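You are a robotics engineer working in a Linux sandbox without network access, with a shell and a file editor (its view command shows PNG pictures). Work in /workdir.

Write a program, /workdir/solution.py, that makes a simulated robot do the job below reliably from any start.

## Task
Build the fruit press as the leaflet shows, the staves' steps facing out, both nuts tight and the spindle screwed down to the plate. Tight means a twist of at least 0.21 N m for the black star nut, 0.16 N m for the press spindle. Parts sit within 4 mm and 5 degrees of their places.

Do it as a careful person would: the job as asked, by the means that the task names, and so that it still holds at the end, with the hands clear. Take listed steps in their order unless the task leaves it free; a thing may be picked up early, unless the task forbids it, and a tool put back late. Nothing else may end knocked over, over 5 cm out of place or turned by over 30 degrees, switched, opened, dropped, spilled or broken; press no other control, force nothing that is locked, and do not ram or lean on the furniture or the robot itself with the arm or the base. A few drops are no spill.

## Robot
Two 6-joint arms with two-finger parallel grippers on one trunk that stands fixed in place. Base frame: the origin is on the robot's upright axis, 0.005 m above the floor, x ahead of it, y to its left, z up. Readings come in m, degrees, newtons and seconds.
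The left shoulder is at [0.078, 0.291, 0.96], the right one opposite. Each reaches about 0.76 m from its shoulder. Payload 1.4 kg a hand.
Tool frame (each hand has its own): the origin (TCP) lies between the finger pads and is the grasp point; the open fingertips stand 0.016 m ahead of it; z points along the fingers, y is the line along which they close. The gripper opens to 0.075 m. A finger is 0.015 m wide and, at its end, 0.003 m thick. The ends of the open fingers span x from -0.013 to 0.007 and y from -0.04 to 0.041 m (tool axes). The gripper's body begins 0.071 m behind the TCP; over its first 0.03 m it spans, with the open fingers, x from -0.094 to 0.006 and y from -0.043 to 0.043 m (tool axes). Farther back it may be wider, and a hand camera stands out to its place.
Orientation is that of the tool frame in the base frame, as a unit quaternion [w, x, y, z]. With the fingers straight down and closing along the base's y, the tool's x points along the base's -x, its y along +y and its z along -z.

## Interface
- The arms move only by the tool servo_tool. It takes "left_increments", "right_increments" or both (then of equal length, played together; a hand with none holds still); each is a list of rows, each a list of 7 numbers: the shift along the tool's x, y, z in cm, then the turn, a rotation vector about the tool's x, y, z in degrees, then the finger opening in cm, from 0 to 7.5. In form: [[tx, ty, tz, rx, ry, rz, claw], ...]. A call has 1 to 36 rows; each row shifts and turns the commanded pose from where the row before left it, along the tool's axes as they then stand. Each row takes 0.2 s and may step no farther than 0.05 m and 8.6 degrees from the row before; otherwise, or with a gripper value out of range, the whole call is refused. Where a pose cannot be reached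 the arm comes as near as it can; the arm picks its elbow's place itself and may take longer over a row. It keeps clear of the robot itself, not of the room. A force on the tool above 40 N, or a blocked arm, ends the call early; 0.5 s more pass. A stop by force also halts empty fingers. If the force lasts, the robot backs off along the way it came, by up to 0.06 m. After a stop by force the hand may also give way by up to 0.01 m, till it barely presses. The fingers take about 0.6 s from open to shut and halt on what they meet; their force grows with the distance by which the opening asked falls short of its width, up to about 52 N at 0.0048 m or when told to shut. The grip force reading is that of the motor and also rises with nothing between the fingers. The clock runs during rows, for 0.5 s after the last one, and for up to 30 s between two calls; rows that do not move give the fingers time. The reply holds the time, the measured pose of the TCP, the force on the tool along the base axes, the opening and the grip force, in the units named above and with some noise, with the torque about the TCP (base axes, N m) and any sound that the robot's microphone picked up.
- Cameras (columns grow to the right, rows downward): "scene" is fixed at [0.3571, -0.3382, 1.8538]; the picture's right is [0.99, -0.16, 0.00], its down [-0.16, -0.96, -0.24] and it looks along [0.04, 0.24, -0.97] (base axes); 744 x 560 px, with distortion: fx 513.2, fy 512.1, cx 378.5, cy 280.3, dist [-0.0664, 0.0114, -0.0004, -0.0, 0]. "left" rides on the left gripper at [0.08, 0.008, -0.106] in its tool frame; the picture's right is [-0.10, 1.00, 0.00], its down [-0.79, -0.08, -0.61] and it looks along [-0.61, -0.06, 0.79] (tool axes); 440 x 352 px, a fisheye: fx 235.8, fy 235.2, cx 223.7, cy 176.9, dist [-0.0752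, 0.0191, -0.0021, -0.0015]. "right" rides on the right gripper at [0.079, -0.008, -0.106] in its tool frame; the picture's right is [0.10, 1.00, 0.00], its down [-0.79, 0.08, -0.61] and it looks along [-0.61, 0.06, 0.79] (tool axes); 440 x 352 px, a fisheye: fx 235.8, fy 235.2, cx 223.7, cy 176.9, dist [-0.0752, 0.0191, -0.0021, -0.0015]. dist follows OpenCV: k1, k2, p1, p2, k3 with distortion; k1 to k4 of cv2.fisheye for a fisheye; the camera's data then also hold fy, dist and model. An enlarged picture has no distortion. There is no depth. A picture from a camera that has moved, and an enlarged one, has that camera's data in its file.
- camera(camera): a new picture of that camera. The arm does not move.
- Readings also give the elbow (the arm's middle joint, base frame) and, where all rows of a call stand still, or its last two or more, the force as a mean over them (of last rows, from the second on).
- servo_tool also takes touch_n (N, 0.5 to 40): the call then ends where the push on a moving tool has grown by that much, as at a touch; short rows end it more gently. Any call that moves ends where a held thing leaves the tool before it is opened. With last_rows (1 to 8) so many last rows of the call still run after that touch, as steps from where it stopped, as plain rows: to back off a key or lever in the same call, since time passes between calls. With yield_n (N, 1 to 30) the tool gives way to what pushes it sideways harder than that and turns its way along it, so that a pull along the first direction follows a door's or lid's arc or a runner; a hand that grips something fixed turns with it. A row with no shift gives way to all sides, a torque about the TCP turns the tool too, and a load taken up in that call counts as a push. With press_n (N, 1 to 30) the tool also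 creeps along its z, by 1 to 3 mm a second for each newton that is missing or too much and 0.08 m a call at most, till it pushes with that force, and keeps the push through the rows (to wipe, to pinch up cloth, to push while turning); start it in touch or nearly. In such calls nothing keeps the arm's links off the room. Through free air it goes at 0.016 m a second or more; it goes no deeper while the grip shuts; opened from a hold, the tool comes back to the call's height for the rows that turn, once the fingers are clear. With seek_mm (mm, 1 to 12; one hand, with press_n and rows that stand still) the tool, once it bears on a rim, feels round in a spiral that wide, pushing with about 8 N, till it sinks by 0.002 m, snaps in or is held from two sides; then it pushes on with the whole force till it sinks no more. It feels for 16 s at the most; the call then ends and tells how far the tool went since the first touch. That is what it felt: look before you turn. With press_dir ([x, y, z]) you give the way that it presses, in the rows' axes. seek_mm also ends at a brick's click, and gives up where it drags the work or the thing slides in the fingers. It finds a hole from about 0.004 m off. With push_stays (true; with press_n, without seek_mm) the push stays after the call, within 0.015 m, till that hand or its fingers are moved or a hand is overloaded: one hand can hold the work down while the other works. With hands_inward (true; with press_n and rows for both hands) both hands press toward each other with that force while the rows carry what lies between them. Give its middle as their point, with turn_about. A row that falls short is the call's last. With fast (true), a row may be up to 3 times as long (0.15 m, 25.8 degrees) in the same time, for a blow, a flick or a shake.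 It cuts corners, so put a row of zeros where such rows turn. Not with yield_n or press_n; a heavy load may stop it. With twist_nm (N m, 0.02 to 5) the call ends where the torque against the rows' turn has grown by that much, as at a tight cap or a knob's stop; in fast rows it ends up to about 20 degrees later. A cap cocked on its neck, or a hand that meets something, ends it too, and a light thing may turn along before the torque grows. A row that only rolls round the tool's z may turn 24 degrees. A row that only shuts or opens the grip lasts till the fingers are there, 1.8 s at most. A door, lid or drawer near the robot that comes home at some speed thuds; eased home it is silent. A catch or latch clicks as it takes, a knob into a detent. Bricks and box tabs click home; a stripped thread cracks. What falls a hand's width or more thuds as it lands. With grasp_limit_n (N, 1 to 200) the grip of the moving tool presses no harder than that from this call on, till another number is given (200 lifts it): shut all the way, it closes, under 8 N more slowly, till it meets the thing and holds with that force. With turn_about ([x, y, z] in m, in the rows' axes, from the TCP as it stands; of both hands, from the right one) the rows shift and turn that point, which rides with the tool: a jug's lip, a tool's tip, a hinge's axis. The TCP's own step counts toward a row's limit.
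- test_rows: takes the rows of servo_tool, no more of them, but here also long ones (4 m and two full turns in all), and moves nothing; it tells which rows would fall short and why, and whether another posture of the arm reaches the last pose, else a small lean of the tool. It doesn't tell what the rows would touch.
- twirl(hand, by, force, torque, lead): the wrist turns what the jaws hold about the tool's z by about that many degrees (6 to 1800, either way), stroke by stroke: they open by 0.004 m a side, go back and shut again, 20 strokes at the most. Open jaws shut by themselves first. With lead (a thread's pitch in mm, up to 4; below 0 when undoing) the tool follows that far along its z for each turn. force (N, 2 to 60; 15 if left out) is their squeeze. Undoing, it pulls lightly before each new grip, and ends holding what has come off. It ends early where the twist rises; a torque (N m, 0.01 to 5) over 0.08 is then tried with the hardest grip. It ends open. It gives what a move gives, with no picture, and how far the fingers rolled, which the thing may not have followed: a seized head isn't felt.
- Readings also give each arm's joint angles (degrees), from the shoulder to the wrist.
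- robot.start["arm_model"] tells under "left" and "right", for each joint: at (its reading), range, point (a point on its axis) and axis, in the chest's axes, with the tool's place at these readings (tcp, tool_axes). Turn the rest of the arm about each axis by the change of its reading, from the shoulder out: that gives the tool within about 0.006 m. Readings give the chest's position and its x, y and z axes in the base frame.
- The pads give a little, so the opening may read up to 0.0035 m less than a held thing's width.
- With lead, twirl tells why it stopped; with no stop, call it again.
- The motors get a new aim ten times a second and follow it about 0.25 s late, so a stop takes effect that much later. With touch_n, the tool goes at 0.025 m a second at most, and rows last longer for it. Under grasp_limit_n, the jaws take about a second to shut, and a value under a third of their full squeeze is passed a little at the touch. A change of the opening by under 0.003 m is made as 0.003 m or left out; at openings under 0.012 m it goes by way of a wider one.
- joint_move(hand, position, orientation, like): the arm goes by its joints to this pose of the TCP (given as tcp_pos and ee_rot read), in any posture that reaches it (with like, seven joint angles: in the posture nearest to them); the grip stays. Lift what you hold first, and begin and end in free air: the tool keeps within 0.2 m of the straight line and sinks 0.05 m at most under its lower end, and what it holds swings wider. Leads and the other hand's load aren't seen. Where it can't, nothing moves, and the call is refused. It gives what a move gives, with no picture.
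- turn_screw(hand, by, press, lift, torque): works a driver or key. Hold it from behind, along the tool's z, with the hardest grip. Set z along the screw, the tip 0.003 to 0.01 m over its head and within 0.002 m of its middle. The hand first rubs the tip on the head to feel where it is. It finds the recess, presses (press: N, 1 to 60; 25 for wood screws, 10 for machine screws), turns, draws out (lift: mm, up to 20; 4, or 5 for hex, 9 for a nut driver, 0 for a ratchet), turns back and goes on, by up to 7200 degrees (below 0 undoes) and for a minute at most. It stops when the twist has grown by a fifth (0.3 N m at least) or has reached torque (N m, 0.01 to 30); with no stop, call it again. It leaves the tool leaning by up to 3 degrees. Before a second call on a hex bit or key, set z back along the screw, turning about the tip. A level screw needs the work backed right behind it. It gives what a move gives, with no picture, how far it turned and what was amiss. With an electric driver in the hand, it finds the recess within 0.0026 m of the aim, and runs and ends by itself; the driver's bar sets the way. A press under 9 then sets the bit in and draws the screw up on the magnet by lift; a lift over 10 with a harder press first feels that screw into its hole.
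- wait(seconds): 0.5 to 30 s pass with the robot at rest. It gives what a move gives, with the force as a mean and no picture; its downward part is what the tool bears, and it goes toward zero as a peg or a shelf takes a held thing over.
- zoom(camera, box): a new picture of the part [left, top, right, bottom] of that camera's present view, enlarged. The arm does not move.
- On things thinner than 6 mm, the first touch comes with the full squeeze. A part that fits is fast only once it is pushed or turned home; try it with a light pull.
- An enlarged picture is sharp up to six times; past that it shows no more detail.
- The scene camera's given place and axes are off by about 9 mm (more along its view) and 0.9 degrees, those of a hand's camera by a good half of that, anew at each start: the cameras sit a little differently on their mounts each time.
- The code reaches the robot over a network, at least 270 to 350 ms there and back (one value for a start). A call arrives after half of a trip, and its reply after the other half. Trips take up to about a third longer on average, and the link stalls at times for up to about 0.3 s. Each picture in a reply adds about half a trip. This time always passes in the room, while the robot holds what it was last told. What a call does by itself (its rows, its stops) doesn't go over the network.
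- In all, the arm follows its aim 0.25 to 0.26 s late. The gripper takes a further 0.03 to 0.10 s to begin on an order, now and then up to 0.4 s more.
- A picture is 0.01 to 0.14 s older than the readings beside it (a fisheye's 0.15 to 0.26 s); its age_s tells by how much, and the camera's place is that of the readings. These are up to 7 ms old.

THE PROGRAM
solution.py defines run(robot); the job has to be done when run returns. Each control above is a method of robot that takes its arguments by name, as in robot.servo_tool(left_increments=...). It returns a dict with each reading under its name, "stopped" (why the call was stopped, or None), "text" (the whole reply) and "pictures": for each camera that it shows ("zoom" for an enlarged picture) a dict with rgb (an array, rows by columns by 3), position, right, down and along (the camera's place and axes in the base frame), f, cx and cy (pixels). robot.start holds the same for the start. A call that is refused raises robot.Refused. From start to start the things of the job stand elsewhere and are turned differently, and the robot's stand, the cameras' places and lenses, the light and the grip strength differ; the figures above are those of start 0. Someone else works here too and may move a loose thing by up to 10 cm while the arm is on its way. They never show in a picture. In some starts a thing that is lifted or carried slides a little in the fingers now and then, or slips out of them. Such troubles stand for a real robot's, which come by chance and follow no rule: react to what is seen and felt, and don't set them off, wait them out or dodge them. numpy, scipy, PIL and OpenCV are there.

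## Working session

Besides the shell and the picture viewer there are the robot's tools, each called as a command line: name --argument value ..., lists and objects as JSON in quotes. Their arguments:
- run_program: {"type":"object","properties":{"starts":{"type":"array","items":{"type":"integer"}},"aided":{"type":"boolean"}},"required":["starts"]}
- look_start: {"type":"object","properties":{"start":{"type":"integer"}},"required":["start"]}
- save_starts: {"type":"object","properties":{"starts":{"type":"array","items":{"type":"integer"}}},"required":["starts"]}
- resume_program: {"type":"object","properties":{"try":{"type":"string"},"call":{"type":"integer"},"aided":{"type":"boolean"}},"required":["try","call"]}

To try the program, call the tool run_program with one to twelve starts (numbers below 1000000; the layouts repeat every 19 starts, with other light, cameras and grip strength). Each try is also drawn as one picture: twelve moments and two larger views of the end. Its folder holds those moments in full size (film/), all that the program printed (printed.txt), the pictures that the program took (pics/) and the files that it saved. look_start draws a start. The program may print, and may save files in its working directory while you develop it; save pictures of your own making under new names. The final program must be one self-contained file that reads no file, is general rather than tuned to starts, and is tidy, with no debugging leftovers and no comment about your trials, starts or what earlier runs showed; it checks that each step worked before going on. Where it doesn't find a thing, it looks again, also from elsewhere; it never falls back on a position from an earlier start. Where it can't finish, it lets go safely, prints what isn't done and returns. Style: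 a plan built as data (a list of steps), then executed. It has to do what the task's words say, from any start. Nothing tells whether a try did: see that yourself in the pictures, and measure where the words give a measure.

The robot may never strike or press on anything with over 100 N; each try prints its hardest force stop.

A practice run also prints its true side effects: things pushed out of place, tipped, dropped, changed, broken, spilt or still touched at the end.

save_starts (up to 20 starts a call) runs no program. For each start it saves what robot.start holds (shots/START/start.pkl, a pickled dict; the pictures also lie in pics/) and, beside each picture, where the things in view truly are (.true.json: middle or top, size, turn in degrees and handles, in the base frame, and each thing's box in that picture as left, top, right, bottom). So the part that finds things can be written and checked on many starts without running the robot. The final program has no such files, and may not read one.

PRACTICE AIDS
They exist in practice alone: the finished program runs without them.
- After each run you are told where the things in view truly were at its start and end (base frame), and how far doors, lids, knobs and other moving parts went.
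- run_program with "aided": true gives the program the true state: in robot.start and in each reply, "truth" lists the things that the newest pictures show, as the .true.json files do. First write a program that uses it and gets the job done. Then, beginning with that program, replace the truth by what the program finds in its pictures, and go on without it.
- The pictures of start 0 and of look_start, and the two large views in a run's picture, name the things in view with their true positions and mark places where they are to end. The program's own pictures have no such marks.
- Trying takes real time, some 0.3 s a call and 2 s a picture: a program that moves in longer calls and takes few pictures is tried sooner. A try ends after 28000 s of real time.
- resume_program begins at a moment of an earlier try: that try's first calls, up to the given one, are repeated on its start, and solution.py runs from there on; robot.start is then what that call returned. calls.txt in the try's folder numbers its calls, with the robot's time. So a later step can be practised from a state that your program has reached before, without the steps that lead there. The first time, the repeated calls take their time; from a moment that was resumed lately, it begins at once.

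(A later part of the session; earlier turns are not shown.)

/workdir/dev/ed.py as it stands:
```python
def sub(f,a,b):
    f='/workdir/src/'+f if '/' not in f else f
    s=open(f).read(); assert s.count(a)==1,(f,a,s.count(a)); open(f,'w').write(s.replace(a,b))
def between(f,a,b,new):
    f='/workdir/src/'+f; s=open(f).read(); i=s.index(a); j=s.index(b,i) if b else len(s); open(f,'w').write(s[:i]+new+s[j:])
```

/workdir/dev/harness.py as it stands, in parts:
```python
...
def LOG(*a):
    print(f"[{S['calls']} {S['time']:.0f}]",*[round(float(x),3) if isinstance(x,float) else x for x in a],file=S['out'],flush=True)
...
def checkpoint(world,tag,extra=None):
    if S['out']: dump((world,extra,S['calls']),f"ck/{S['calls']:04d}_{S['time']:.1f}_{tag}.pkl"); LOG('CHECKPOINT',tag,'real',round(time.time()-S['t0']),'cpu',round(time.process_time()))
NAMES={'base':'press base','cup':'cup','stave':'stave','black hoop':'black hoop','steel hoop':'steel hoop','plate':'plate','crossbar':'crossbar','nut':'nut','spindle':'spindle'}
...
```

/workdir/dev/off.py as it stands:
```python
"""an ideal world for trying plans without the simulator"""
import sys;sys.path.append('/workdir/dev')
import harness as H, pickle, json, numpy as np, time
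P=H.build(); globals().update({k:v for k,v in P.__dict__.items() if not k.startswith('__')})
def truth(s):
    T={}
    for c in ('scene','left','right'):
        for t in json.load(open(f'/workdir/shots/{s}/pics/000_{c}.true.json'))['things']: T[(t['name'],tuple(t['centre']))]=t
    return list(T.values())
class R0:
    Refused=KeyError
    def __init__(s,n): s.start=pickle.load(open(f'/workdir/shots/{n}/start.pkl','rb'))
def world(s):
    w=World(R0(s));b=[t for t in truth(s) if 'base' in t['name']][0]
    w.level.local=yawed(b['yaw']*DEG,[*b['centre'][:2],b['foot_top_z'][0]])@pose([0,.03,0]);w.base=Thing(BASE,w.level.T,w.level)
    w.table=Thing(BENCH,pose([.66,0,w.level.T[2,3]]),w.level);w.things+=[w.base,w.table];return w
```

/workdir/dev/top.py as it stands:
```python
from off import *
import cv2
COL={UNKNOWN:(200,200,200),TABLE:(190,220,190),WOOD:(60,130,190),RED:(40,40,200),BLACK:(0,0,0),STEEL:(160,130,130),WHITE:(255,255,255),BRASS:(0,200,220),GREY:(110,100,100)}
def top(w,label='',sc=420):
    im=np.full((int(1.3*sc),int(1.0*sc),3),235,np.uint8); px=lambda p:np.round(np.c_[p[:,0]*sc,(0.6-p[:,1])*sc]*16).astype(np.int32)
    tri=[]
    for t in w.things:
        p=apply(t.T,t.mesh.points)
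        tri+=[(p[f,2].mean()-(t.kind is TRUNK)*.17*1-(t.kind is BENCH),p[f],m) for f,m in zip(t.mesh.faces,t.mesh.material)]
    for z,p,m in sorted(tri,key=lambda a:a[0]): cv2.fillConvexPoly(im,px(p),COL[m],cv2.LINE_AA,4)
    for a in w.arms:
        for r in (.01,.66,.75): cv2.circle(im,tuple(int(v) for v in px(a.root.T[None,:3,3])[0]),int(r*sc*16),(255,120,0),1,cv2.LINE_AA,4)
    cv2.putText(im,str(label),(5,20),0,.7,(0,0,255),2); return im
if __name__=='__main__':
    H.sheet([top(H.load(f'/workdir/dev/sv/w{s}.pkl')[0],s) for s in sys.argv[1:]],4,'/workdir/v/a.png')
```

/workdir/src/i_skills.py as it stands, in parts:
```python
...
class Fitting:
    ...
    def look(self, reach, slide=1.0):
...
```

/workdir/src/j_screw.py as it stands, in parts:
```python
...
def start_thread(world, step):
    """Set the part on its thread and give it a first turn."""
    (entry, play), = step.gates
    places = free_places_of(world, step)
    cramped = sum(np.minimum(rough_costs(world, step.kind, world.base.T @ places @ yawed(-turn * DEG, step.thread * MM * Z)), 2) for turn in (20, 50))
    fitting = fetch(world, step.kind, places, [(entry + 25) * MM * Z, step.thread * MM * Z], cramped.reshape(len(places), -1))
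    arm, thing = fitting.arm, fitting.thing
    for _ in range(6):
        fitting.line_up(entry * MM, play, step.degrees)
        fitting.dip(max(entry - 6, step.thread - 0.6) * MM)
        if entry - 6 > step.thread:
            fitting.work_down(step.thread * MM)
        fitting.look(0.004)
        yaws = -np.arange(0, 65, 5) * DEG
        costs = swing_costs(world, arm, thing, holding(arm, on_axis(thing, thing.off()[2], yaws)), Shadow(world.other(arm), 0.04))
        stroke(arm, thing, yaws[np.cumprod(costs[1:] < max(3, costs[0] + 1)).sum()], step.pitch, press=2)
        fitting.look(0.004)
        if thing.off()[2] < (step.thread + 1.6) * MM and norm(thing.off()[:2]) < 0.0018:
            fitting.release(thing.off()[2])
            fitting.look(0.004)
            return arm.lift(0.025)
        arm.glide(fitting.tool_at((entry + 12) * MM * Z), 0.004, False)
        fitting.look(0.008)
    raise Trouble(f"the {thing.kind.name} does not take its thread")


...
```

```bash
cd /workdir && ls runs | tail -30 | tr '\n' ' '; for d in runs/022*; do grep CHECKPOINT $d/log.txt | tail -1; done; df -h . | tail -1; du -sh runs; cd dev; timeout 200 python mock.py -v 4 2>&1 | grep -A12 "plan nut" | cut -c1-200 | head -40
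```

```text
016_start14 016_start15 016_start16 016_start17 016_start18 016_start6 017_start0 018_start0 018_start14 018_start3 018_start9 019_start0 019_start14 019_start3 019_start9 020_start14 020_start3 021_start14 022_start0 022_start14 022_start3 022_start9 023_start0 024_start0 025_start0 026_start9 027_start0 028_start0 029_start0 030_start0 [734 1142] CHECKPOINT step12 real 1167 cpu 66
[1011 1661] CHECKPOINT step12 real 1796 cpu 73
[595 1038] CHECKPOINT crash real 990 cpu 57
[828 1394] CHECKPOINT step12 real 1494 cpu 67
/dev/vda        252G  5.0G   77G   7% /
2.9G	runs
  plan nut 0.32 [np.int64(0), np.int64(33)] right 15 lean 66 13
  gripped nut 15 27.7 27.7 0.0012679666078641671
  in hand [ 0.1   0.    1.08  0.   -0.4   0.  ]
  swing 1.3157894736842106 right 42.00000000000002 295.0 385.0
  plan nut 0.39 [np.int64(0), np.int64(8)] left 146 lean 54 5
  gripped nut 146 27.7 27.7 0.0008556337701734963
  in hand [ 0.18  0.    0.47  0.   -0.73 -0.  ]
TROUBLE the second nut on its thread the nut does not take its thread ['run:82', 'start_thread:64']
  plan nut 0.34 [np.int64(0), np.int64(9)] left 148 lean 66 6
  gripped nut 148 27.7 27.7 0.0012574674020912808
  in hand [ 0.07  0.    1.1   0.   -0.41  0.  ]
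  swing 1.3628752623149238 left 66.00000000000001 239.99999999999997 330.0
  plan spindle 0.38 [np.int64(0), np.int64(12)] right 151 lean 84 2
  gripped spindle 151 41.0 41.0 6.900529106362281e-05
  in hand [-0.03  0.    0.02  0.    0.08 -0.  ]
  swing 1.3189029251971265 right 59.999999999999986 245.00000000000003 335.0
  checked cup True True [-0.16 -0.11  0.    0.    0.    0.02]
  checked black hoop True True [ 0. -0.  0.  0.  0. -0.]
  checked steel hoop True True [0.03 0.02 0.   0.   0.   0.  ]
  checked plate True True [0.01 0.   0.   0.   0.   0.  ]
  checked crossbar True True [-0.    0.03  0.    0.    0.    0.  ]
```

```bash
cd /workdir/dev && python - <<'E'
from ed import *
sub('j_screw.py','''        fitting.look(0.004)
        if thing.off()[2] <''','''        fitting.look(0.004)
        LOG("  started", costs, arm.q / DEG, thing.off() / np.repeat([MM, DEG], 3))  # DEV
        if thing.off()[2] <''')
sub('/workdir/dev/harness.py',"'cpu',round(time.process_time()))","'cpu',round(time.process_time()),'MB',__import__('resource').getrusage(0).ru_maxrss>>10)")
E
timeout 200 python mock.py -v 4 2>&1 | grep "started" | cut -c1-220 | head -4
```

```text
  started [ 0.  0.  0.  0.  0.  0. inf inf inf inf inf inf inf] [ 12.89  20.13 109.82 -13.26   5.7    3.01] [ -0.47   0.46   4.92   0.39   1.49 -24.83]
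  started [0.   0.   0.   0.   0.   0.   0.   0.   0.   0.   0.01 0.45 2.83] [-19.59  68.65  20.    60.65  39.41  35.51] [-13.18   9.11 -34.64   1.43   7.31 -59.67]
  started [0.   0.   0.   0.   0.   0.   0.   0.   0.   0.   0.01 0.45 2.83] [-19.59  68.65  20.    60.65  39.41  35.52] [-13.18   9.11 -34.64   1.44   7.31 -59.68]
  started [0.   0.   0.   0.   0.   0.   0.   0.   0.   0.   0.01 0.45 2.83] [-19.59  68.65  20.    60.65  39.41  35.52] [-13.18   9.11 -34.64   1.44   7.31 -59.68]
```

run_program --starts '[0,3,8,14,15,1]' --aided true

```text
start 0: the program ran to its end; ended at 3164 s after 1846 calls; force stops 0; side effects: none; picture: runs/031_start0/film.png
truly, at the start (base frame, m): fruit press base middle [0.561, -0.039, 0.839], turned -84.0 degrees; white juice cup middle [0.406, -0.288, 0.752], turned 168.0 degrees; oak stave middle [0.403, 0.362, 0.783], turned 146.0 degrees; oak stave middle [0.39, 0.087, 0.783], turned 12.0 degrees; oak stave middle [0.331, 0.073, 0.783], turned -130.0 degrees; oak stave middle [0.322, 0.203, 0.783], turned 155.0 degrees; oak stave middle [0.534, 0.353, 0.783], turned -41.0 degrees; oak stave middle [0.493, 0.198, 0.783], turned 101.0 degrees; oak stave middle [0.403, 0.036, 0.783], turned -81.0 degrees; oak stave middle [0.317, 0.252, 0.783], turned 161.0 degrees; wide black hoop middle [0.594, 0.218, 0.743], turned -90.0 degrees; narrow steel hoop middle [0.665, -0.31, 0.743], turned -81.0 degrees; oak pressing plate middle [0.509, -0.286, 0.783], turned 98.0 degrees; red crossbar middle [0.592, -0.483, 0.746], turned 177.0 degrees; black star nut middle [0.381, -0.16, 0.743], turned -113.0 degrees; black star nut middle [0.374, -0.089, 0.743], turned 11.0 degrees
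truly, at the end (base frame, m): fruit press base middle [0.561, -0.039, 0.839], turned -84.0 degrees; white juice cup middle [0.475, -0.049, 0.768], turned 103.0 degrees; oak stave middle [0.532, -0.043, 0.845], turned 96.0 degrees; oak stave middle [0.546, 0.001, 0.845], turned 50.0 degrees; oak stave middle [0.554, -0.082, 0.845], turned 141.0 degrees; oak stave middle [0.636, -0.073, 0.845], turned -130.0 degrees; oak stave middle [0.585, 0.022, 0.845], turned 6.0 degrees; oak stave middle [0.597, -0.094, 0.845], turned -174.0 degrees; oak stave middle [0.627, 0.01, 0.845], turned -39.0 degrees; oak stave middle [0.648, -0.03, 0.845], turned -84.0 degrees; wide black hoop middle [0.59, -0.037, 0.821], turned -174.0 degrees; narrow steel hoop middle [0.59, -0.035, 0.878], turned 6.0 degrees; oak pressing plate middle [0.591, -0.036, 0.861], turned 103.0 degrees; red crossbar middle [0.59, -0.036, 0.926], turned -84.0 degrees; black star nut middle [0.602, -0.137, 0.939], turned 155.0 degrees; black star nut middle [0.58, 0.065, 0.939], turned 43.0 degrees

start 3: the program ran to its end; ended at 3084 s after 1858 calls; force stops 0; side effects: none; picture: runs/031_start3/film.png
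truly, at the start (base frame, m): fruit press base middle [0.586, -0.2, 0.845], turned -98.0 degrees; white juice cup middle [0.343, -0.27, 0.759], turned 26.0 degrees; oak stave middle [0.363, -0.005, 0.789], turned -43.0 degrees; oak stave middle [0.56, 0.225, 0.789], turned 168.0 degrees; oak stave middle [0.361, 0.112, 0.789], turned -120.0 degrees; oak stave middle [0.401, 0.233, 0.789], turned -90.0 degrees; oak stave middle [0.519, 0.127, 0.789], turned 128.0 degrees; oak stave middle [0.345, 0.056, 0.789], turned -161.0 degrees; oak stave middle [0.497, 0.221, 0.789], turned 82.0 degrees; oak stave middle [0.509, 0.025, 0.789], turned 103.0 degrees; wide black hoop middle [0.625, 0.067, 0.75], turned -88.0 degrees; narrow steel hoop middle [0.61, -0.55, 0.75], turned -173.0 degrees; oak pressing plate middle [0.447, -0.413, 0.79], turned -85.0 degrees; red crossbar middle [0.347, -0.506, 0.753], turned -92.0 degrees; black star nut middle [0.396, -0.062, 0.75], turned -52.0 degrees; black star nut middle [0.364, -0.142, 0.75], turned 116.0 degrees
truly, at the end (base frame, m): fruit press base middle [0.586, -0.2, 0.845], turned -99.0 degrees; white juice cup middle [0.502, -0.188, 0.775], turned 67.0 degrees; oak stave middle [0.582, -0.158, 0.851], turned 36.0 degrees; oak stave middle [0.674, -0.214, 0.851], turned -98.0 degrees; oak stave middle [0.65, -0.252, 0.851], turned -145.0 degrees; oak stave middle [0.569, -0.239, 0.851], turned 126.0 degrees; oak stave middle [0.558, -0.195, 0.851], turned 82.0 degrees; oak stave middle [0.608, -0.262, 0.851], turned 171.0 degrees; oak stave middle [0.663, -0.17, 0.851], turned -53.0 degrees; oak stave middle [0.625, -0.147, 0.851], turned -9.0 degrees; wide black hoop middle [0.616, -0.204, 0.828], turned 171.0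 degrees; narrow steel hoop middle [0.616, -0.206, 0.885], turned 171.0 degrees; oak pressing plate middle [0.615, -0.205, 0.868], turned -93.0 degrees; red crossbar middle [0.617, -0.205, 0.933], turned -99.0 degrees; black star nut middle [0.631, -0.104, 0.946], turned -91.0 degrees; black star nut middle [0.601, -0.306, 0.946], turned 28.0 degrees

start 8: the program ran to its end; ended at 1599 s after 861 calls; force stops 0; side effects: none; picture: runs/031_start8/film.png
truly, at the start (base frame, m): fruit press base middle [0.555, -0.17, 0.84], turned -51.0 degrees; white juice cup middle [0.337, -0.053, 0.754], turned -146.0 degrees; oak stave middle [0.631, 0.243, 0.784], turned 0.0 degrees; oak stave middle [0.69, 0.313, 0.784], turned 70.0 degrees; oak stave middle [0.53, 0.084, 0.784], turned -75.0 degrees; oak stave middle [0.416, -0.014, 0.784], turned 163.0 degrees; oak stave middle [0.764, 0.305, 0.784], turned -117.0 degrees; oak stave middle [0.68, -0.07, 0.784], turned 83.0 degrees; oak stave middle [0.807, -0.019, 0.784], turned -83.0 degrees; oak stave middle [0.458, 0.1, 0.784], turned 123.0 degrees; wide black hoop middle [0.879, 0.099, 0.745], turned -30.0 degrees; narrow steel hoop middle [0.414, -0.366, 0.745], turned -138.0 degrees; oak pressing plate middle [0.323, -0.233, 0.785], turned -160.0 degrees; red crossbar middle [0.17, -0.167, 0.748], turned -142.0 degrees; black star nut middle [0.478, 0.034, 0.745], turned -176.0 degrees; black star nut middle [0.373, 0.017, 0.745], turned 34.0 degrees
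truly, at the end (base frame, m): fruit press base middle [0.555, -0.17, 0.84], turned -51.0 degrees; white juice cup middle [0.49, -0.224, 0.77], turned -138.0 degrees; oak stave middle [0.623, -0.114, 0.846], turned -51.0 degrees; oak stave middle [0.541, -0.105, 0.846], turned 38.0 degrees; oak stave middle [0.637, -0.156, 0.846], turned -96.0 degrees; oak stave middle [0.533, -0.188, 0.846], turned 131.0 degrees; oak stave middle [0.615, -0.195, 0.846], turned -141.0 degrees; oak stave middle [0.584, -0.092, 0.846], turned -5.0 degrees; oak stave middle [0.64, 0.066, 0.743], turned 134.0 degrees; oak stave middle [0.52, -0.144, 0.846], turned 84.0 degrees; wide black hoop middle [0.879, 0.099, 0.745], turned -30.0 degrees; narrow steel hoop middle [0.414, -0.366, 0.745], turned -138.0 degrees; oak pressing plate middle [0.344, -0.077, 0.785], turned -74.0 degrees; red crossbar middle [0.17, -0.167, 0.748], turned -142.0 degrees; black star nut middle [0.478, 0.034, 0.745], turned -176.0 degrees; black star nut middle [0.373, 0.017, 0.745], turned 34.0 degrees

start 14: the program ran to its end; ended at 4926 s after 2822 calls; force stops 0; side effects: none; picture: runs/031_start14/film.png
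truly, at the start (base frame, m): fruit press base middle [0.618, -0.067, 0.84], turned -89.0 degrees; white juice cup middle [0.451, -0.161, 0.754], turned 172.0 degrees; oak stave middle [0.546, 0.226, 0.784], turned -84.0 degrees; oak stave middle [0.404, 0.364, 0.784], turned -154.0 degrees; oak stave middle [0.431, -0.012, 0.784], turned -171.0 degrees; oak stave middle [0.387, 0.284, 0.784], turned -3.0 degrees; oak stave middle [0.541, 0.394, 0.784], turned 71.0 degrees; oak stave middle [0.49, 0.236, 0.792], turned -89.0 degrees; oak stave middle [0.548, 0.343, 0.784], turned 135.0 degrees; oak stave middle [0.461, 0.03, 0.784], turned -155.0 degrees; wide black hoop middle [0.675, 0.185, 0.745], turned -87.0 degrees; narrow steel hoop middle [0.673, -0.311, 0.745], turned 108.0 degrees; oak pressing plate middle [0.508, -0.28, 0.785], turned -95.0 degrees; red crossbar middle [0.395, -0.451, 0.748], turned 77.0 degrees; black star nut middle [0.385, 0.072, 0.745], turned 152.0 degrees; black star nut middle [0.411, -0.076, 0.745], turned -110.0 degrees
truly, at the end (base frame, m): fruit press base middle [0.618, -0.067, 0.84], turned -89.0 degrees; white juice cup middle [0.533, -0.068, 0.77], turned 83.0 degrees; oak stave middle [0.707, -0.065, 0.846], turned -90.0 degrees; oak stave middle [0.69, -0.107, 0.846], turned -135.0 degrees; oak stave middle [0.607, -0.109, 0.846], turned 136.0 degrees; oak stave middle [0.689, -0.024, 0.846], turned -44.0 degrees; oak stave middle [0.606, -0.025, 0.846], turned 46.0 degrees; oak stave middle [0.647, -0.008, 0.846], turned 0.0 degrees; oak stave middle [0.649, -0.126, 0.846], turned -179.0 degrees; oak stave middle [0.589, -0.068, 0.846], turned 91.0 degrees; wide black hoop middle [0.647, -0.066, 0.823], turned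 1.0 degrees; narrow steel hoop middle [0.647, -0.067, 0.88], turned -179.0 degrees; oak pressing plate middle [0.648, -0.066, 0.863], turned -96.0 degrees; red crossbar middle [0.649, -0.066, 0.928], turned 91.0 degrees; black star nut middle [0.649, -0.168, 0.941], turned 114.0 degrees; black star nut middle [0.646, 0.035, 0.941], turned -93.0 degrees

start 15: the program ran to its end; ended at 3663 s after 1994 calls; force stops 0; side effects: none; picture: runs/031_start15/film.png
truly, at the start (base frame, m): fruit press base middle [0.524, -0.108, 0.838], turned -124.0 degrees; white juice cup middle [0.328, -0.057, 0.752], turned 150.0 degrees; oak stave middle [0.546, 0.27, 0.782], turned -94.0 degrees; oak stave middle [0.48, 0.161, 0.782], turned -37.0 degrees; oak stave middle [0.729, 0.298, 0.782], turned 51.0 degrees; oak stave middle [0.388, 0.012, 0.782], turned 167.0 degrees; oak stave middle [0.654, 0.364, 0.782], turned 113.0 degrees; oak stave middle [0.603, 0.068, 0.782], turned 92.0 degrees; oak stave middle [0.48, 0.102, 0.782], turned -13.0 degrees; oak stave middle [0.491, 0.21, 0.782], turned -137.0 degrees; wide black hoop middle [0.751, 0.058, 0.743], turned -127.0 degrees; narrow steel hoop middle [0.406, -0.334, 0.743], turned -30.0 degrees; oak pressing plate middle [0.31, -0.193, 0.783], turned -130.0 degrees; red crossbar middle [0.161, -0.219, 0.746], turned -138.0 degrees; black star nut middle [0.442, 0.057, 0.743], turned -58.0 degrees; black star nut middle [0.417, 0.137, 0.743], turned 121.0 degrees
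truly, at the end (base frame, m): fruit press base middle [0.524, -0.108, 0.838], turned -124.0 degrees; white juice cup middle [0.452, -0.061, 0.768], turned 101.0 degrees; oak stave middle [0.56, -0.182, 0.844], turned -168.0 degrees; oak stave middle [0.581, -0.076, 0.844], turned -34.0 degrees; oak stave middle [0.517, -0.173, 0.844], turned 147.0 degrees; oak stave middle [0.492, -0.136, 0.844], turned 102.0 degrees; oak stave middle [0.537, -0.067, 0.844], turned 11.0 degrees; oak stave middle [0.501, -0.092, 0.844], turned 56.0 degrees; oak stave middle [0.607, -0.113, 0.844], turned -80.0 degrees; oak stave middle [0.598, -0.156, 0.844], turned -124.0 degrees; wide black hoop middle [0.55, -0.125, 0.821], turned 146.0 degrees; narrow steel hoop middle [0.549, -0.124, 0.878], turned -34.0 degrees; oak pressing plate middle [0.548, -0.125, 0.861], turned -176.0 degrees; red crossbar middle [0.55, -0.124, 0.926], turned -124.0 degrees; black star nut middle [0.605, -0.039, 0.939], turned -62.0 degrees; black star nut middle [0.492, -0.209, 0.939], turned 74.0 degrees

start 1: the program ran to its end; ended at 3665 s after 1840 calls; force stops 0; side effects: none; picture: runs/031_start1/film.png
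truly, at the start (base frame, m): fruit press base middle [0.649, -0.097, 0.85], turned -85.0 degrees; white juice cup middle [0.47, -0.132, 0.763], turned -85.0 degrees; oak stave middle [0.79, 0.252, 0.794], turned -6.0 degrees; oak stave middle [0.447, 0.342, 0.794], turned -171.0 degrees; oak stave middle [0.633, 0.294, 0.794], turned 165.0 degrees; oak stave middle [0.444, 0.308, 0.794], turned -172.0 degrees; oak stave middle [0.388, 0.24, 0.794], turned 18.0 degrees; oak stave middle [0.505, 0.318, 0.794], turned -62.0 degrees; oak stave middle [0.41, 0.134, 0.794], turned 85.0 degrees; oak stave middle [0.571, 0.086, 0.794], turned -31.0 degrees; wide black hoop middle [0.7, 0.135, 0.754], turned 3.0 degrees; narrow steel hoop middle [0.729, -0.345, 0.754], turned -85.0 degrees; oak pressing plate middle [0.518, -0.33, 0.794], turned -97.0 degrees; red crossbar middle [0.423, -0.317, 0.757], turned -86.0 degrees; black star nut middle [0.484, 0.008, 0.754], turned 78.0 degrees; black star nut middle [0.483, -0.05, 0.754], turned -92.0 degrees
truly, at the end (base frame, m): fruit press base middle [0.649, -0.097, 0.85], turned -85.0 degrees; white juice cup middle [0.565, -0.104, 0.779], turned -141.0 degrees; oak stave middle [0.72, -0.128, 0.831], turned -157.0 degrees; oak stave middle [0.642, -0.139, 0.856], turned 140.0 degrees; oak stave middle [0.621, -0.1, 0.856], turned 97.0 degrees; oak stave middle [0.665, -0.117, 0.831], turned -151.0 degrees; oak stave middle [0.674, -0.036, 0.856], turned 7.0 degrees; oak stave middle [0.717, -0.049, 0.856], turned -40.0 degrees; oak stave middle [0.634, -0.057, 0.856], turned 49.0 degrees; oak stave middle [0.738, -0.089, 0.856], turned -84.0 degrees; wide black hoop middle [0.7, 0.135, 0.754], turned 3.0 degrees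; narrow steel hoop middle [0.729, -0.345, 0.754], turned -85.0 degrees; oak pressing plate middle [0.518, -0.33, 0.794], turned -97.0 degrees; red crossbar middle [0.423, -0.317, 0.757], turned -86.0 degrees; black star nut middle [0.484, 0.008, 0.754], turned 78.0 degrees; black star nut middle [0.483, -0.05, 0.754], turned -92.0 degrees
```

```bash
cd /workdir; sort -k2 -n /tmp/mem.log | tail -1; for s in 0 3 14 15 8 1; do echo "== $s"; grep "TROUBLE\|suspect\|checked\|searched\|built\|Not done\|!!\|REFUSED\|Traceback" runs/031_start$s/log.txt | sed 's/np.int64//g; s/np.float64//g; s/  */ /g' | cut -c1-210 | head -24; grep CHECKPOINT runs/031_start$s/log.txt | tail -1; done
```

```text
06:40:33 3163 821 3.39
== 0
[739 1101] !! servo_tool stopped in row 5 (right hand): the held thing left the tool; the commanded pose is now the measured one ['stopped in row 5 (right hand): the held thing left the tool; the commanded pose
[740 1102] TROUBLE the black hoop round the staves' feet stopped in row 5 (right hand): the held thing left the tool; the commanded pose is now the measured one ['run:82', 'insert:281', 'fetch:164', 'come:179',
[766 1137] searched [0.43 0.15 0.77] 2 []
[830 1258] suspect black hoop 0.449 156.5 [-0.31 0.37 0. ]
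[837 1277] checked black hoop True True [-1.33 -0.65 -0.04 0.15 0.14 0.06]
[879 1349] !! servo_tool stopped in row 7 (right hand): the held thing left the tool; the commanded pose is now the measured one ['stopped in row 7 (right hand): the held thing left the tool; the commanded pose
[880 1350] TROUBLE the steel hoop on the staves' steps stopped in row 7 (right hand): the held thing left the tool; the commanded pose is now the measured one ['run:82', 'insert:281', 'fetch:161', 'take:151', '
[906 1381] searched [ 0.47 -0.59 0.77] 2 []
[961 1459] suspect black hoop 0.425 169.55 [-0.01 0.34 0. ]
[965 1469] checked black hoop True True [-1.47 -0.58 -0.02 0.15 0.13 -0.03]
[1025 1543] suspect black hoop 0.467 180.7 [0.25 0.27 0. ]
[1029 1553] checked black hoop True True [-1.39 -0.32 -0.01 0.15 0.13 -0.07]
[1085 1618] suspect black hoop 0.412 111.4 [0.27 0.01 0. ]
[1089 1625] checked black hoop True True [-1.43 -0.35 0. 0.14 0.11 0.02]
[1795 3072] suspect black hoop 0.455 152.3 [0.19 0.17 0. ]
[1799 3084] checked black hoop True True [-1.35 -0.35 0.01 0.14 0.08 0.08]
[1803 3092] checked cup True True [ 0.14 -0.64 0.27 1.96 -0.77 0.03]
[1807 3100] checked black hoop True True [-1.4 -0.37 0.03 0.13 0.07 0.05]
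[1811 3106] checked steel hoop True True [ 0.34 -1.07 -0.11 0.11 0.05 -0.4 ]
[1815 3113] checked plate True True [-0.05 0.2 0.13 0.27 -0.16 -0.07]
[1819 3118] checked crossbar True True [-0.75 -0.42 -0.28 -0.57 0.09 -0.28]
[1823 3122] checked nut True True [ 0.09 0.03 -0.23 0.01 0.04 -3.99]
[1827 3128] checked nut True True [ 0.02 -0.13 0.05 -0.03 0.1 6.23]
[1831 3133] checked spindle True True [-0.01 0.07 0.69 0.05 -0.27 -0.79]
[1799 3084] CHECKPOINT step19 real 5333 cpu 178 MB 743
== 3
[1566 2550] TROUBLE the spindle in its thread the spindle is not where it was expected ['run:82', 'start_thread:46', 'fetch:161', 'take:151', 'pick_up:73', 'reach_for:36', 'see:52']
[1599 2590] searched [ 0.39 -0.6 0.78] 2 []
[1818 3034] checked cup True True [-0.29 -0.31 -0.85 -0.55 -0.56 0.04]
[1822 3038] checked black hoop True True [-0.44 0.22 -0.14 -0.11 -0.12 -0.53]
[1826 3048] checked steel hoop True True [-0.66 1.02 0.04 0.07 0.04 -0.63]
[1830 3053] checked plate True True [-0.13 -0.81 -0. -0.06 -0.15 0.18]
[1834 3057] checked crossbar True True [-0.89 -0.4 -0.46 3.01 0.21 -0.29]
[1838 3062] checked nut True True [-0.46 0.15 -0.01 0.02 0.02 -5.44]
[1842 3068] checked nut True True [ 0.06 -0.12 0.06 0. 0.19 2.7 ]
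[1846 3072] checked spindle True True [ 0.27 -0.09 0.91 -0.03 -0.18 7.25]
[1858 3079] The press is built.
[1812 3011] CHECKPOINT step19 real 5564 cpu 143 MB 808
== 14
[810 1304] TROUBLE stave 7 in its pocket, step outward the stave does not come to hand ['run:82', 'insert_stave:291', 'insert:281', 'fetch:161', 'take:155']
[1059 1721] TROUBLE stave 7 in its pocket, step outward the stave does not come to hand ['run:82', 'insert_stave:291', 'insert:281', 'fetch:161', 'take:155']
[1187 1930] TROUBLE stave 7 in its pocket, step outward the stave has slid in the fingers ['run:82', 'insert_stave:291', 'insert:282', 'lower:243', 'line_up:204']
[1450 2370] TROUBLE stave 7 in its pocket, step outward the stave does not come to hand ['run:82', 'insert_stave:291', 'insert:281', 'fetch:161', 'take:155']
[1816 2943] suspect black hoop 0.475 62.0 [-1.05 0.89 0. ]
[1823 2962] checked black hoop True True [ 0.45 -0.81 -0.19 -0.27 -0.07 0.28]
[2783 4869] checked cup True True [-0.13 0.27 -0.3 0.47 0.06 -0.18]
[2787 4875] checked black hoop True True [ 0.43 -0.91 -0.18 -0.27 -0.05 0.19]
[2791 4880] checked steel hoop True True [ 0.24 0.64 -0.21 0.19 -0.12 0.03]
[2795 4884] checked plate True True [ 0.93 0.73 0. 0.17 -0.37 0.11]
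[2799 4889] checked crossbar True True [-0.07 -0.99 -0.64 2.46 0.19 -0.09]
[2803 4894] checked nut True True [ 0.04 -0.13 0.02 -0.01 -0.01 6.04]
[2807 4900] checked nut True True [ 0.14 -0.01 -0.2 -0.01 0.12 3.06]
[2811 4905] checked spindle True True [ 0.56 0.02 0.44 -0. 0.08 -5.83]
[2822 4922] The press is built.
[2779 4853] CHECKPOINT step19 real 7802 cpu 266 MB 935
== 15
[125 217] searched [ 0.2 -0.2 0.75] 2 ['crossbar']
[145 285] searched [ 0.33 -0.05 0.75] 2 ['crossbar']
[153 285] searched [ 0.07 -0.36 0.75] 0 ['crossbar']
[176 398] searched [0.46 0.1 0.75] 2 ['crossbar']
[194 450] searched [ 0.38 -0.35 0.75] 2 []
[1089 1831] suspect spindle holder 0.249 152.8 [ 3.75 -0.42 0. ]
[1093 1842] checked spindle holder True False None
[1955 3611] checked cup True True [-0.03 -0.7 -0.26 0.27 -0.36 -0.01]
[1959 3617] checked black hoop True True [ 1.16 -0.23 -0.22 0.25 -0.11 -0.08]
[1963 3623] checked steel hoop True True [ 0.08 0.13 -0. 0.3 -0. -0.4 ]
[1967 3628] checked plate True True [ 0.19 -0.72 -0.28 0.14 -0.1 -0.19]
[1971 3632] checked crossbar True True [-0.86 0.66 -0.2 -0.19 -0.35 -0.2 ]
[1975 3637] checked nut True True [-0.01 -0.19 -0.09 -0.03 0. 0.14]
[1979 3643] checked nut True True [-0.08 0.06 -0.13 0.02 0.07 -2.73]
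[1983 3648] checked spindle True True [ 0.33 0.1 0.42 -0.2 -0.25 0.06]
[1994 3658] The press is built.
[1949 3585] CHECKPOINT step19 real 6212 cpu 334 MB 736
== 8
[128 229] searched [ 0.19 -0.18 0.75] 2 []
[663 1177] TROUBLE stave 8 in its pocket, step outward the stave is not where it was expected ['run:82', 'insert_stave:291', 'insert:281', 'fetch:161', 'take:148', 'free_part:97', 'rake_near:81', 'drag_near:65'
[690 1215] suspect rack 0.302 182.45 [0.05 0.46 0. ]
[694 1229] checked rack True False None
[713 1254] searched [0.7 0.11 0.77] 2 []
[730 1304] TROUBLE stave 8 in its pocket, step outward the stave is the other way round ['run:82', 'insert_stave:291', 'insert:281', 'fetch:161', 'take:148', 'free_part:97', 'rake_near:81', 'drag_near:65', 'dra
[775 1382] TROUBLE stave 8 in its pocket, step outward the stave is the other way round ['run:82', 'insert_stave:291', 'insert:281', 'fetch:161', 'take:148', 'free_part:97', 'rake_near:81', 'drag_near:65', 'dra
[846 1549] TROUBLE stave 8 in its pocket, step outward no hand can bring the stave to its place ['run:82', 'insert_stave:291', 'insert:281', 'fetch:161', 'take:148', 'free_part:101']
[861 1593] TROUBLE stave 8 in its pocket, step outward no hand can bring the stave to its place ['run:82', 'insert_stave:291', 'insert:281', 'fetch:161', 'take:148', 'free_part:101']
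[861 1593] Not done: stave 8 in its pocket, step outward; the black hoop round the staves' feet; the steel hoop on the staves' steps; the plate in the basket; the crossbar on the posts; the first nut on its thr
[861 1593] CHECKPOINT step8 real 2580 cpu 785 MB 761
== 1
[765 1205] !! servo_tool stopped in row 27 (right hand): the held thing left the tool; the commanded pose is now the measured one ['stopped in row 27 (right hand): the held thing left the tool; the commanded po
[766 1206] TROUBLE stave 7 in its pocket, step outward stopped in row 27 (right hand): the held thing left the tool; the commanded pose is now the measured one ['run:82', 'insert_stave:291', 'insert:281', 'fetc
[794 1255] searched [ 0.73 -0.13 0.78] 2 ['stave']
[814 1320] searched [0.45 0. 0.76] 2 ['stave']
[830 1368] searched [0.44 0.2 0.76] 2 ['stave']
[845 1416] searched [ 0.45 -0.2 0.76] 2 []
[955 1611] !! servo_tool stopped in row 5 (right hand): the held thing left the tool; the commanded pose is now the measured one ['stopped in row 5 (right hand): the held thing left the tool; the commanded pose
[956 1612] TROUBLE stave 7 in its pocket, step outward stopped in row 5 (right hand): the held thing left the tool; the commanded pose is now the measured one ['run:82', 'insert_stave:291', 'insert:281', 'fetch
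[983 1650] searched [ 0.56 -0.5 0.78] 2 []
[1210 2053] TROUBLE stave 7 in its pocket, step outward the stave does not come to hand ['run:82', 'insert_stave:291', 'insert:281', 'fetch:161', 'take:155']
[1407 2373] !! servo_tool stopped in row 1 (right hand): the held thing left the tool; the commanded pose is now the measured one ['stopped in row 1 (right hand): the held thing left the tool; the commanded pos
[1408 2374] TROUBLE stave 7 in its pocket, step outward stopped in row 1 (right hand): the held thing left the tool; the commanded pose is now the measured one ['run:82', 'insert_stave:291', 'insert:282', 'lowe
[1439 2427] searched [ 0.75 -0.13 0.78] 2 ['stave']
[1459 2494] searched [0.45 0. 0.76] 2 ['stave']
[1475 2542] searched [0.44 0.2 0.76] 2 ['stave']
[1490 2589] searched [ 0.45 -0.2 0.76] 2 ['stave']
[1506 2636] searched [0.43 0.4 0.76] 2 ['stave']
[1522 2683] searched [ 0.46 -0.4 0.76] 2 ['stave']
[1540 2744] searched [0.67 0.01 0.76] 2 ['stave']
[1556 2798] searched [0.67 0.21 0.76] 2 ['stave']
[1572 2852] searched [ 0.68 -0.19 0.76] 2 ['stave']
[1588 2896] searched [ 0.47 -0.6 0.76] 2 ['stave']
[1604 2948] searched [0.66 0.41 0.76] 2 ['stave']
[1620 2999] searched [ 0.69 -0.39 0.76] 2 ['stave']
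[1840 3662] CHECKPOINT step7 real 4489 cpu 861 MB 923
```

View /workdir/runs/031_start0/film.png

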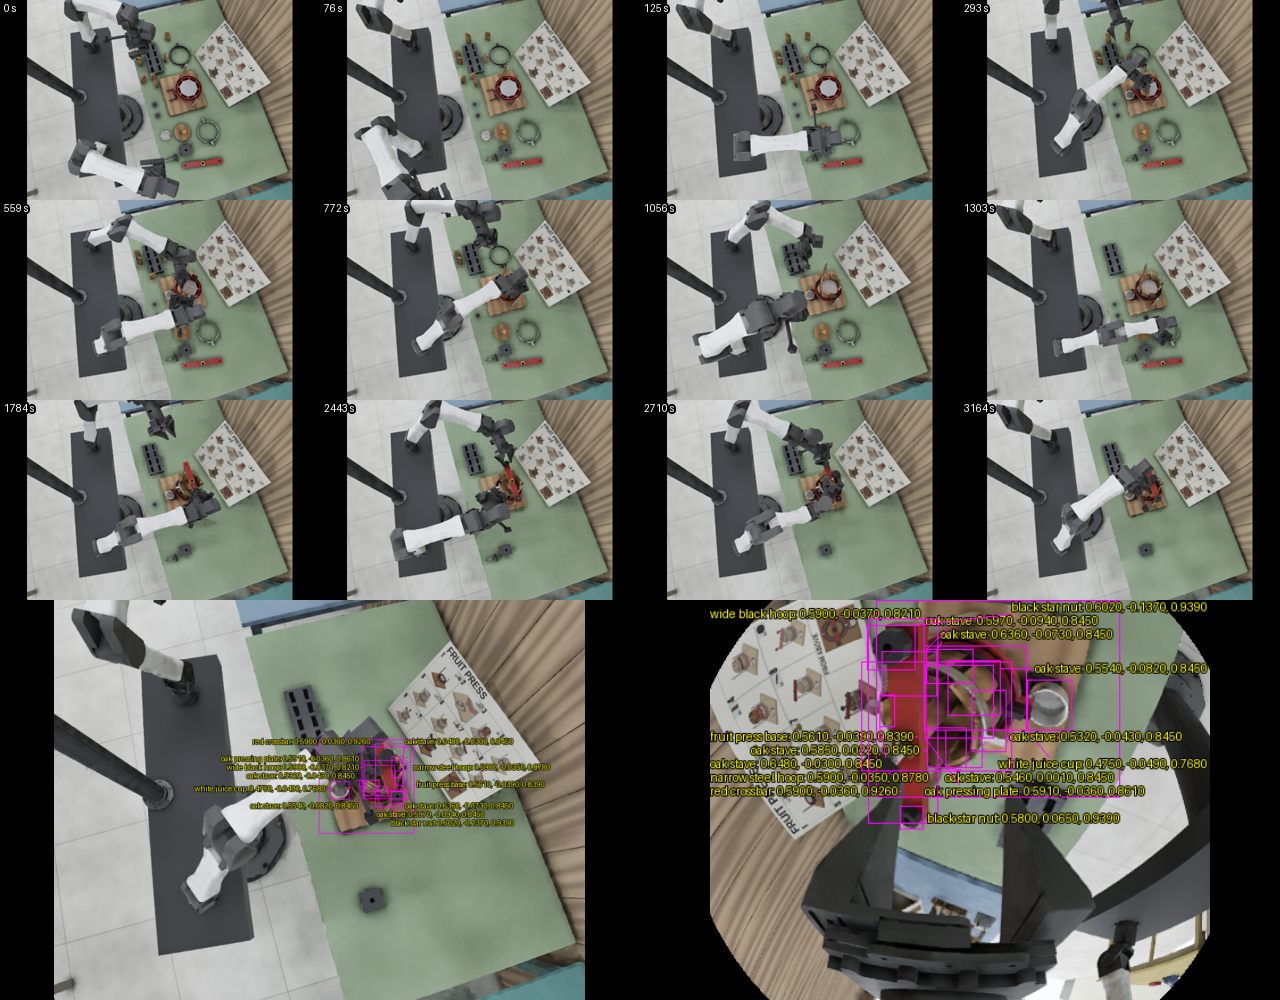

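```bash
cd /workdir && tail -12 runs/031_start0/log.txt | cut -c1-200; cat runs/031_start0/printed.txt | tail -5; awk '{print $2}' runs/031_start3/raw.txt | sort | uniq -c; ls runs/031_start3/pics | sed 's/.*_//' | sort | uniq -c; grep CHECKPOINT runs/031_start3/log.txt | awk '{printf "%s %s %s r%s MB%s; ", $1,$2,$4,$6,$10}'; echo; grep CHECKPOINT runs/031_start14/log.txt | tail -8 | awk '{printf "%s %s %s r%s; ", $1,$2,$4,$6}'
```

```text
[1827 3128]    fit 2 (0.77, 91) (0.71, 258)
[1827 3128]   checked nut True True [ 0.02 -0.13  0.05 -0.03  0.1   6.23]
[1831 3133]    fit 2 (0.78, 119) (0.71, 293)
[1831 3133]   checked spindle True True [-0.01  0.07  0.69  0.05 -0.27 -0.79]
[1836 3150]    fit 1 (0.71, 212)
[1842 3150]   suspect black hoop 0.484 174.65 [0.08 0.18 0.  ]
[1846 3162]    fit 2 (0.56, 271) (0.7, 288)
[1846 3162]    fit 2 (0.57, 270) (0.71, 289)
[1846 3162]    fit 2 (0.57, 271) (0.7, 284)
[1846 3162]    fit 2 (0.57, 274) (0.7, 287)
[1846 3162]   checked black hoop True True [-1.26 -0.26 -0.01  0.12  0.06  0.  ]
[1846 3162] The press is built.
    166 joint_move
    864 servo_tool
    828 zoom
      1 left.json
      1 left.png
      1 right.json
      1 right.png
      1 scene.json
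      1 scene.png
    828 zoom.json
    828 zoom.png
[98 152] survey r145 MB250; [108 152] step0 r224 MB570; [164 251] step1 r315 MB570; [219 332] step2 r418 MB570; [316 468] step3 r595 MB570; [376 555] step4 r701 MB570; [435 642] step5 r805 MB570; [494 712] step6 r900 MB570; [554 796] step7 r1010 MB570; [639 925] step8 r1160 MB789; [733 1067] step9 r1324 MB808; [837 1224] step10 r1513 MB808; [895 1293] step11 r1623 MB808; [962 1372] step12 r1734 MB808; [1023 1442] step13 r1853 MB808; [1080 1504] step14 r1994 MB808; [1294 1986] step15 r3168 MB808; [1354 2057] step16 r3287 MB808; [1561 2532] step17 r4484 MB808; [1599 2590] search r4556 MB808; [1599 2590] step17 r4556 MB808; [1661 2677] step18 r4727 MB808; [1812 3011] step19 r5564 MB808; 
[1976 3189] step12 r3975; [2043 3275] step13 r4110; [2107 3370] step14 r4289; [2308 3854] step15 r5400; [2362 3926] step16 r5536; [2553 4388] step17 r6702; [2610 4468] step18 r6860; [2779 4853] step19 r7802; 
```

```bash
cd /workdir && ./lg 031_start0 "settle" "^.70[0-9] " "TROUBLE" | tail -12; grep "^739 \|^879 " runs/031_start0/raw.txt | python -c "
import sys,re
for l in sys.stdin:
    i=l.index('}'); print(l[:330]); t=l[i:].split('\\\\n'); print([x for x in t if 'right' in x or 'sound' in x])"; ./lg 031_start0 "settle" "^.84[0-9] " "TROUBLE" | tail -7;  ./lg 031_start0 "settle" "^.740 " "CHECKPOINT step9" | tail -7
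```

```text
[707 1043] gripped black hoop 233 3.0 3.2 0.00 |1x 1 (0.83, 225)
[710 1046] truth black hoop [0.2 0.9 -2.3] yaw -0.3 tilt 2.0 3 true z 22 |1x 2 (0.85, 339)
[710 1046] in hand [0.13 -0.07 1.1 -0.46 -0.37 1.66]
[722 1069] truth black hoop [-0.1 0. -1.3] yaw -0.1 tilt 0.0 0 true z 24 |2x 2 (0.8, 428)
[722 1069] plan black hoop 0.09 [(0), (2)] right 30 lean 42 2
[729 1084] truth black hoop [-0.3 -0.2 -1.4] yaw 0.0 tilt 0.0 0 true z 24 |1x 2 (0.82, 293)
[735 1095] gripped black hoop 30 9.2 9.6 0.00 |1x 1 (0.74, 201)
[738 1098] truth black hoop [-0.3 0.1 -1.4] yaw -0.2 tilt 2.6 3 true z 42 |1x 2 (0.82, 327)
[738 1098] in hand [0.39 -0.08 1.14 -0.28 -0.67 0.45]
[739 1101] !! servo_tool stopped in row 5 (right hand): the held thing left the tool; the commanded pose is now the measured one [
[740 1102] Setback with the black hoop round the staves' feet: stopped in row 5 (right hand): the held thing left the tool; the co
[740 1102] TROUBLE the black hoop round the staves' feet stopped in row 5 (right hand): the held thing left the tool; the commande
739 servo_tool {'right_increments': [[-1.362, 0.067, -1.865, -0.175, 0.21, 0.931, 0.0], [-1.099, 0.12, -1.821, -0.158, 0.256, 0.531, 0.0], [-0.692, -0.084, -0.582, 0.367, -0.573, -0.548, 0.0], [-0.16, -1.211, -0.575, 3.025, 0.865, 2.219, 0.0], [-0.948, -1.259, -1.877, 3.172, 1.539, 4.304, 0.0], [-1.425, -1.58, -2.58, 4.051, 1.04
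['right_tcp_pos: [0.4018, 0.0709, 0.8713]', 'right_ee_rot: [0.279, -0.547, 0.767, 0.185]', 'right_contact_force: [0.1, -1.3, 0.7]', 'right_torque: [-0.02, 0.02, 0.02]', 'right_width: 0.0', 'right_grasp_force: 40.3', 'right_joint angles: [44.1, 32.4, 0.0, 93.6, 17.6, 74.6, -21.7]', 'right_elbow: [0.176, -0.188, 1.1829]', "right joints allow a turn about the tool's z of: [140.0, -90.0]", 'stopped in row 5 (right hand): the held thing left the tool; the commanded pose is now the measured one"\n']
879 servo_tool {'right_increments': [[-1.967, 0.218, -1.229, -0.336, -1.255, 0.841, 0.0], [-1.081, 0.451, -0.346, -0.455, -0.669, 0.554, 0.0], [-0.627, 0.114, -0.381, -0.136, -0.2, 0.166, 0.0], [-0.429, -0.032, -0.394, 0.002, 0.002, -0.002, 0.0], [-0.429, -0.032, -0.394, 0.001, 0.002, -0.002, 0.0], [-0.429, -0.033, -0.395, 0.001
['right_tcp_pos: [0.4312, -0.5062, 0.7923]', 'right_ee_rot: [0.332, 0.49, 0.771, -0.237]', 'right_contact_force: [0.7, 0.0, 0.4]', 'right_torque: [-0.02, 0.03, 0.03]', 'right_width: 0.0', 'right_grasp_force: 35.5', 'right_joint angles: [-19.2, 29.9, 0.0, 123.8, -10.0, 123.9, 34.2]', 'right_elbow: [0.2031, -0.35, 1.1891]', "right joints allow a turn about the tool's z of: [80.0, -160.0]", 'stopped in row 7 (right hand): the held thing left the tool; the commanded pose is now the measured one"\n']
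[866 1328] truth steel hoop [1.2 0.4 -2. ] yaw -0.4 tilt 0.0 0 true z 0 |2x 2 (0.85, 438)
[866 1328] plan steel hoop 0.04 [(0), (2)] right 31 lean 48 2
[871 1334] truth steel hoop [1.2 0.5 -2. ] yaw -0.5 tilt 0.0 0 true z 0 |1x 2 (0.84, 440)
[878 1346] gripped steel hoop 31 8.6 9.6 0.00 |1x 1 (0.79, 155)
[879 1349] !! servo_tool stopped in row 7 (right hand): the held thing left the tool; the commanded pose is now the measured one [
[880 1350] Setback with the steel hoop on the staves' steps: stopped in row 7 (right hand): the held thing left the tool; the comm
[880 1350] TROUBLE the steel hoop on the staves' steps stopped in row 7 (right hand): the held thing left the tool; the commanded 
[740 1102] Setback with the black hoop round the staves' feet: stopped in row 5 (right hand): the held thing left the tool; the co
[740 1102] TROUBLE the black hoop round the staves' feet stopped in row 5 (right hand): the held thing left the tool; the commande
[766 1137] searched [0.43 0.15 0.77] 2 [] |1x 1 (0.76, 224)
[766 1137] CHECKPOINT search real 1443 cpu 113 MB 743
[766 1137] CHECKPOINT step9 real 1443 cpu 113 MB 743
```

```bash
cd /workdir && ./lg 031_start14 "settle\|truth\|ways" "CHECKPOINT step7" "TROUBLE" | head -42
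```

```text
[575 903] CHECKPOINT step7 real 1123 cpu 70 MB 759
[575 903] base shift [0. 0. 0.] 3.38 0
[575 903] plan stave 7.76 [(1), (1113), (1123)] left 42 lean 0 3
[586 926] gripped stave 42 36.0 35.0 0.00 |2x 1 (0.85, 254)
[589 929] in hand [0.84 0. -1.1 -0.51 -0.44 -0.19] |1x 2 (0.85, 305)
[605 961] plan stave 4.37 [(1), (3)] right 376 lean 66 2 |2x 2 (0.84, 329)
[620 992] gripped stave 33 8.5 6.1 0.02 |2x 1 (0.82, 244)
[623 995] in hand [0.18 5.96 0.39 63.99 1.36 27.48] |1x 2 (0.63, 301)
[636 1014] plan stave 4.83 [(1), (3)] right 376 lean 66 2 |2x 2 (0.8, 248)
[636 1014] plan stave 4.83 [(1), (1151)] right 376 lean 66 2
[647 1035] gripped stave 34 8.5 6.2 0.02 |2x 1 (0.82, 203)
[652 1038] in hand [2.66 6. -9.57 61.65 -4.37 31.16] |3x 2 (0.77, 175)
[665 1061] plan stave 4.85 [(1), (3)] right 375 lean 60 2 |2x 2 (0.84, 227)
[665 1061] plan stave 4.85 [(1), (1151)] right 375 lean 60 2
[676 1082] gripped stave 33 8.5 7.5 0.02 |2x 1 (0.83, 199)
[679 1084] in hand [-2.95 5.23 5.91 56.58 -0.38 32.81] |1x 2 (0.81, 195)
[694 1107] plan stave 47.87 [(1), (2)] right 30 lean 42 3 |2x 2 (0.85, 163)
[694 1107] plan stave 7.34 [(1), (799), (1135)] right 23 lean 0 3
[706 1130] gripped stave 23 8.5 7.4 0.00 |2x 1 (0.83, 170)
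[709 1132] in hand [-0.61 0.06 -0.01 -0.03 0.26 0.19] |1x 2 (0.8, 246)
[723 1155] plan stave 4.36 [(1), (3)] right 376 lean 66 2 |2x 2 (0.81, 354)
[734 1176] gripped stave 31 8.5 7.2 0.02 |2x 1 (0.81, 246)
[737 1178] in hand [6.87 4.83 2.88 66.56 -3.42 18.85] |1x 2 (0.62, 236)
[750 1201] plan stave 47.85 [(1), (2)] right 30 lean 42 3 |2x 2 (0.78, 164)
[750 1201] plan stave 7.37 [(1), (823), (1151)] right 23 lean 0 3
[762 1224] gripped stave 23 8.5 7.5 0.00 |2x 1 (0.84, 213)
[765 1227] in hand [-0.48 0.09 -0.76 0.23 0.11 0.31] |1x 2 (0.79, 190)
[780 1253] plan stave 4.37 [(1), (3)] right 376 lean 66 2 |2x 2 (0.82, 361)
[793 1276] gripped stave 33 8.5 6.7 0.02 |2x 1 (0.81, 245)
[796 1279] in hand [0.83 5.3 4.06 62.86 1.9 28.15] |1x 2 (0.62, 244)
[810 1304] Setback with stave 7 in its pocket, step outward: the stave does not come to hand |2x 2 (0.77, 241)
[810 1304] TROUBLE stave 7 in its pocket, step outward the stave does not come to hand ['run:82', 'insert_stave:291', 'insert:281'
[819 1315] CHECKPOINT step7 real 1571 cpu 98 MB 935
[819 1315] base shift [0. 0. 0.] 3.38 0
[819 1315] plan stave 4.84 [(1), (3)] right 376 lean 66 2
[819 1315] plan stave 4.84 [(1), (1151)] right 376 lean 66 2
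[831 1344] gripped stave 33 8.5 7.2 0.02 |2x 1 (0.84, 201)
[834 1347] in hand [-0.67 5.57 3.6 61.27 -3.13 29.09] |1x 2 (0.79, 164)
[848 1368] plan stave 47.88 [(1), (2)] right 30 lean 42 3 |2x 2 (0.81, 186)
[848 1368] plan stave 7.36 [(1), (823), (1151)] right 23 lean 0 3
[863 1394] gripped stave 23 8.5 7.4 0.00 |2x 1 (0.83, 214)
[866 1397] in hand [-0.02 -0.01 0.97 0.16 -0.36 0.28] |1x 2 (0.8, 190)
```

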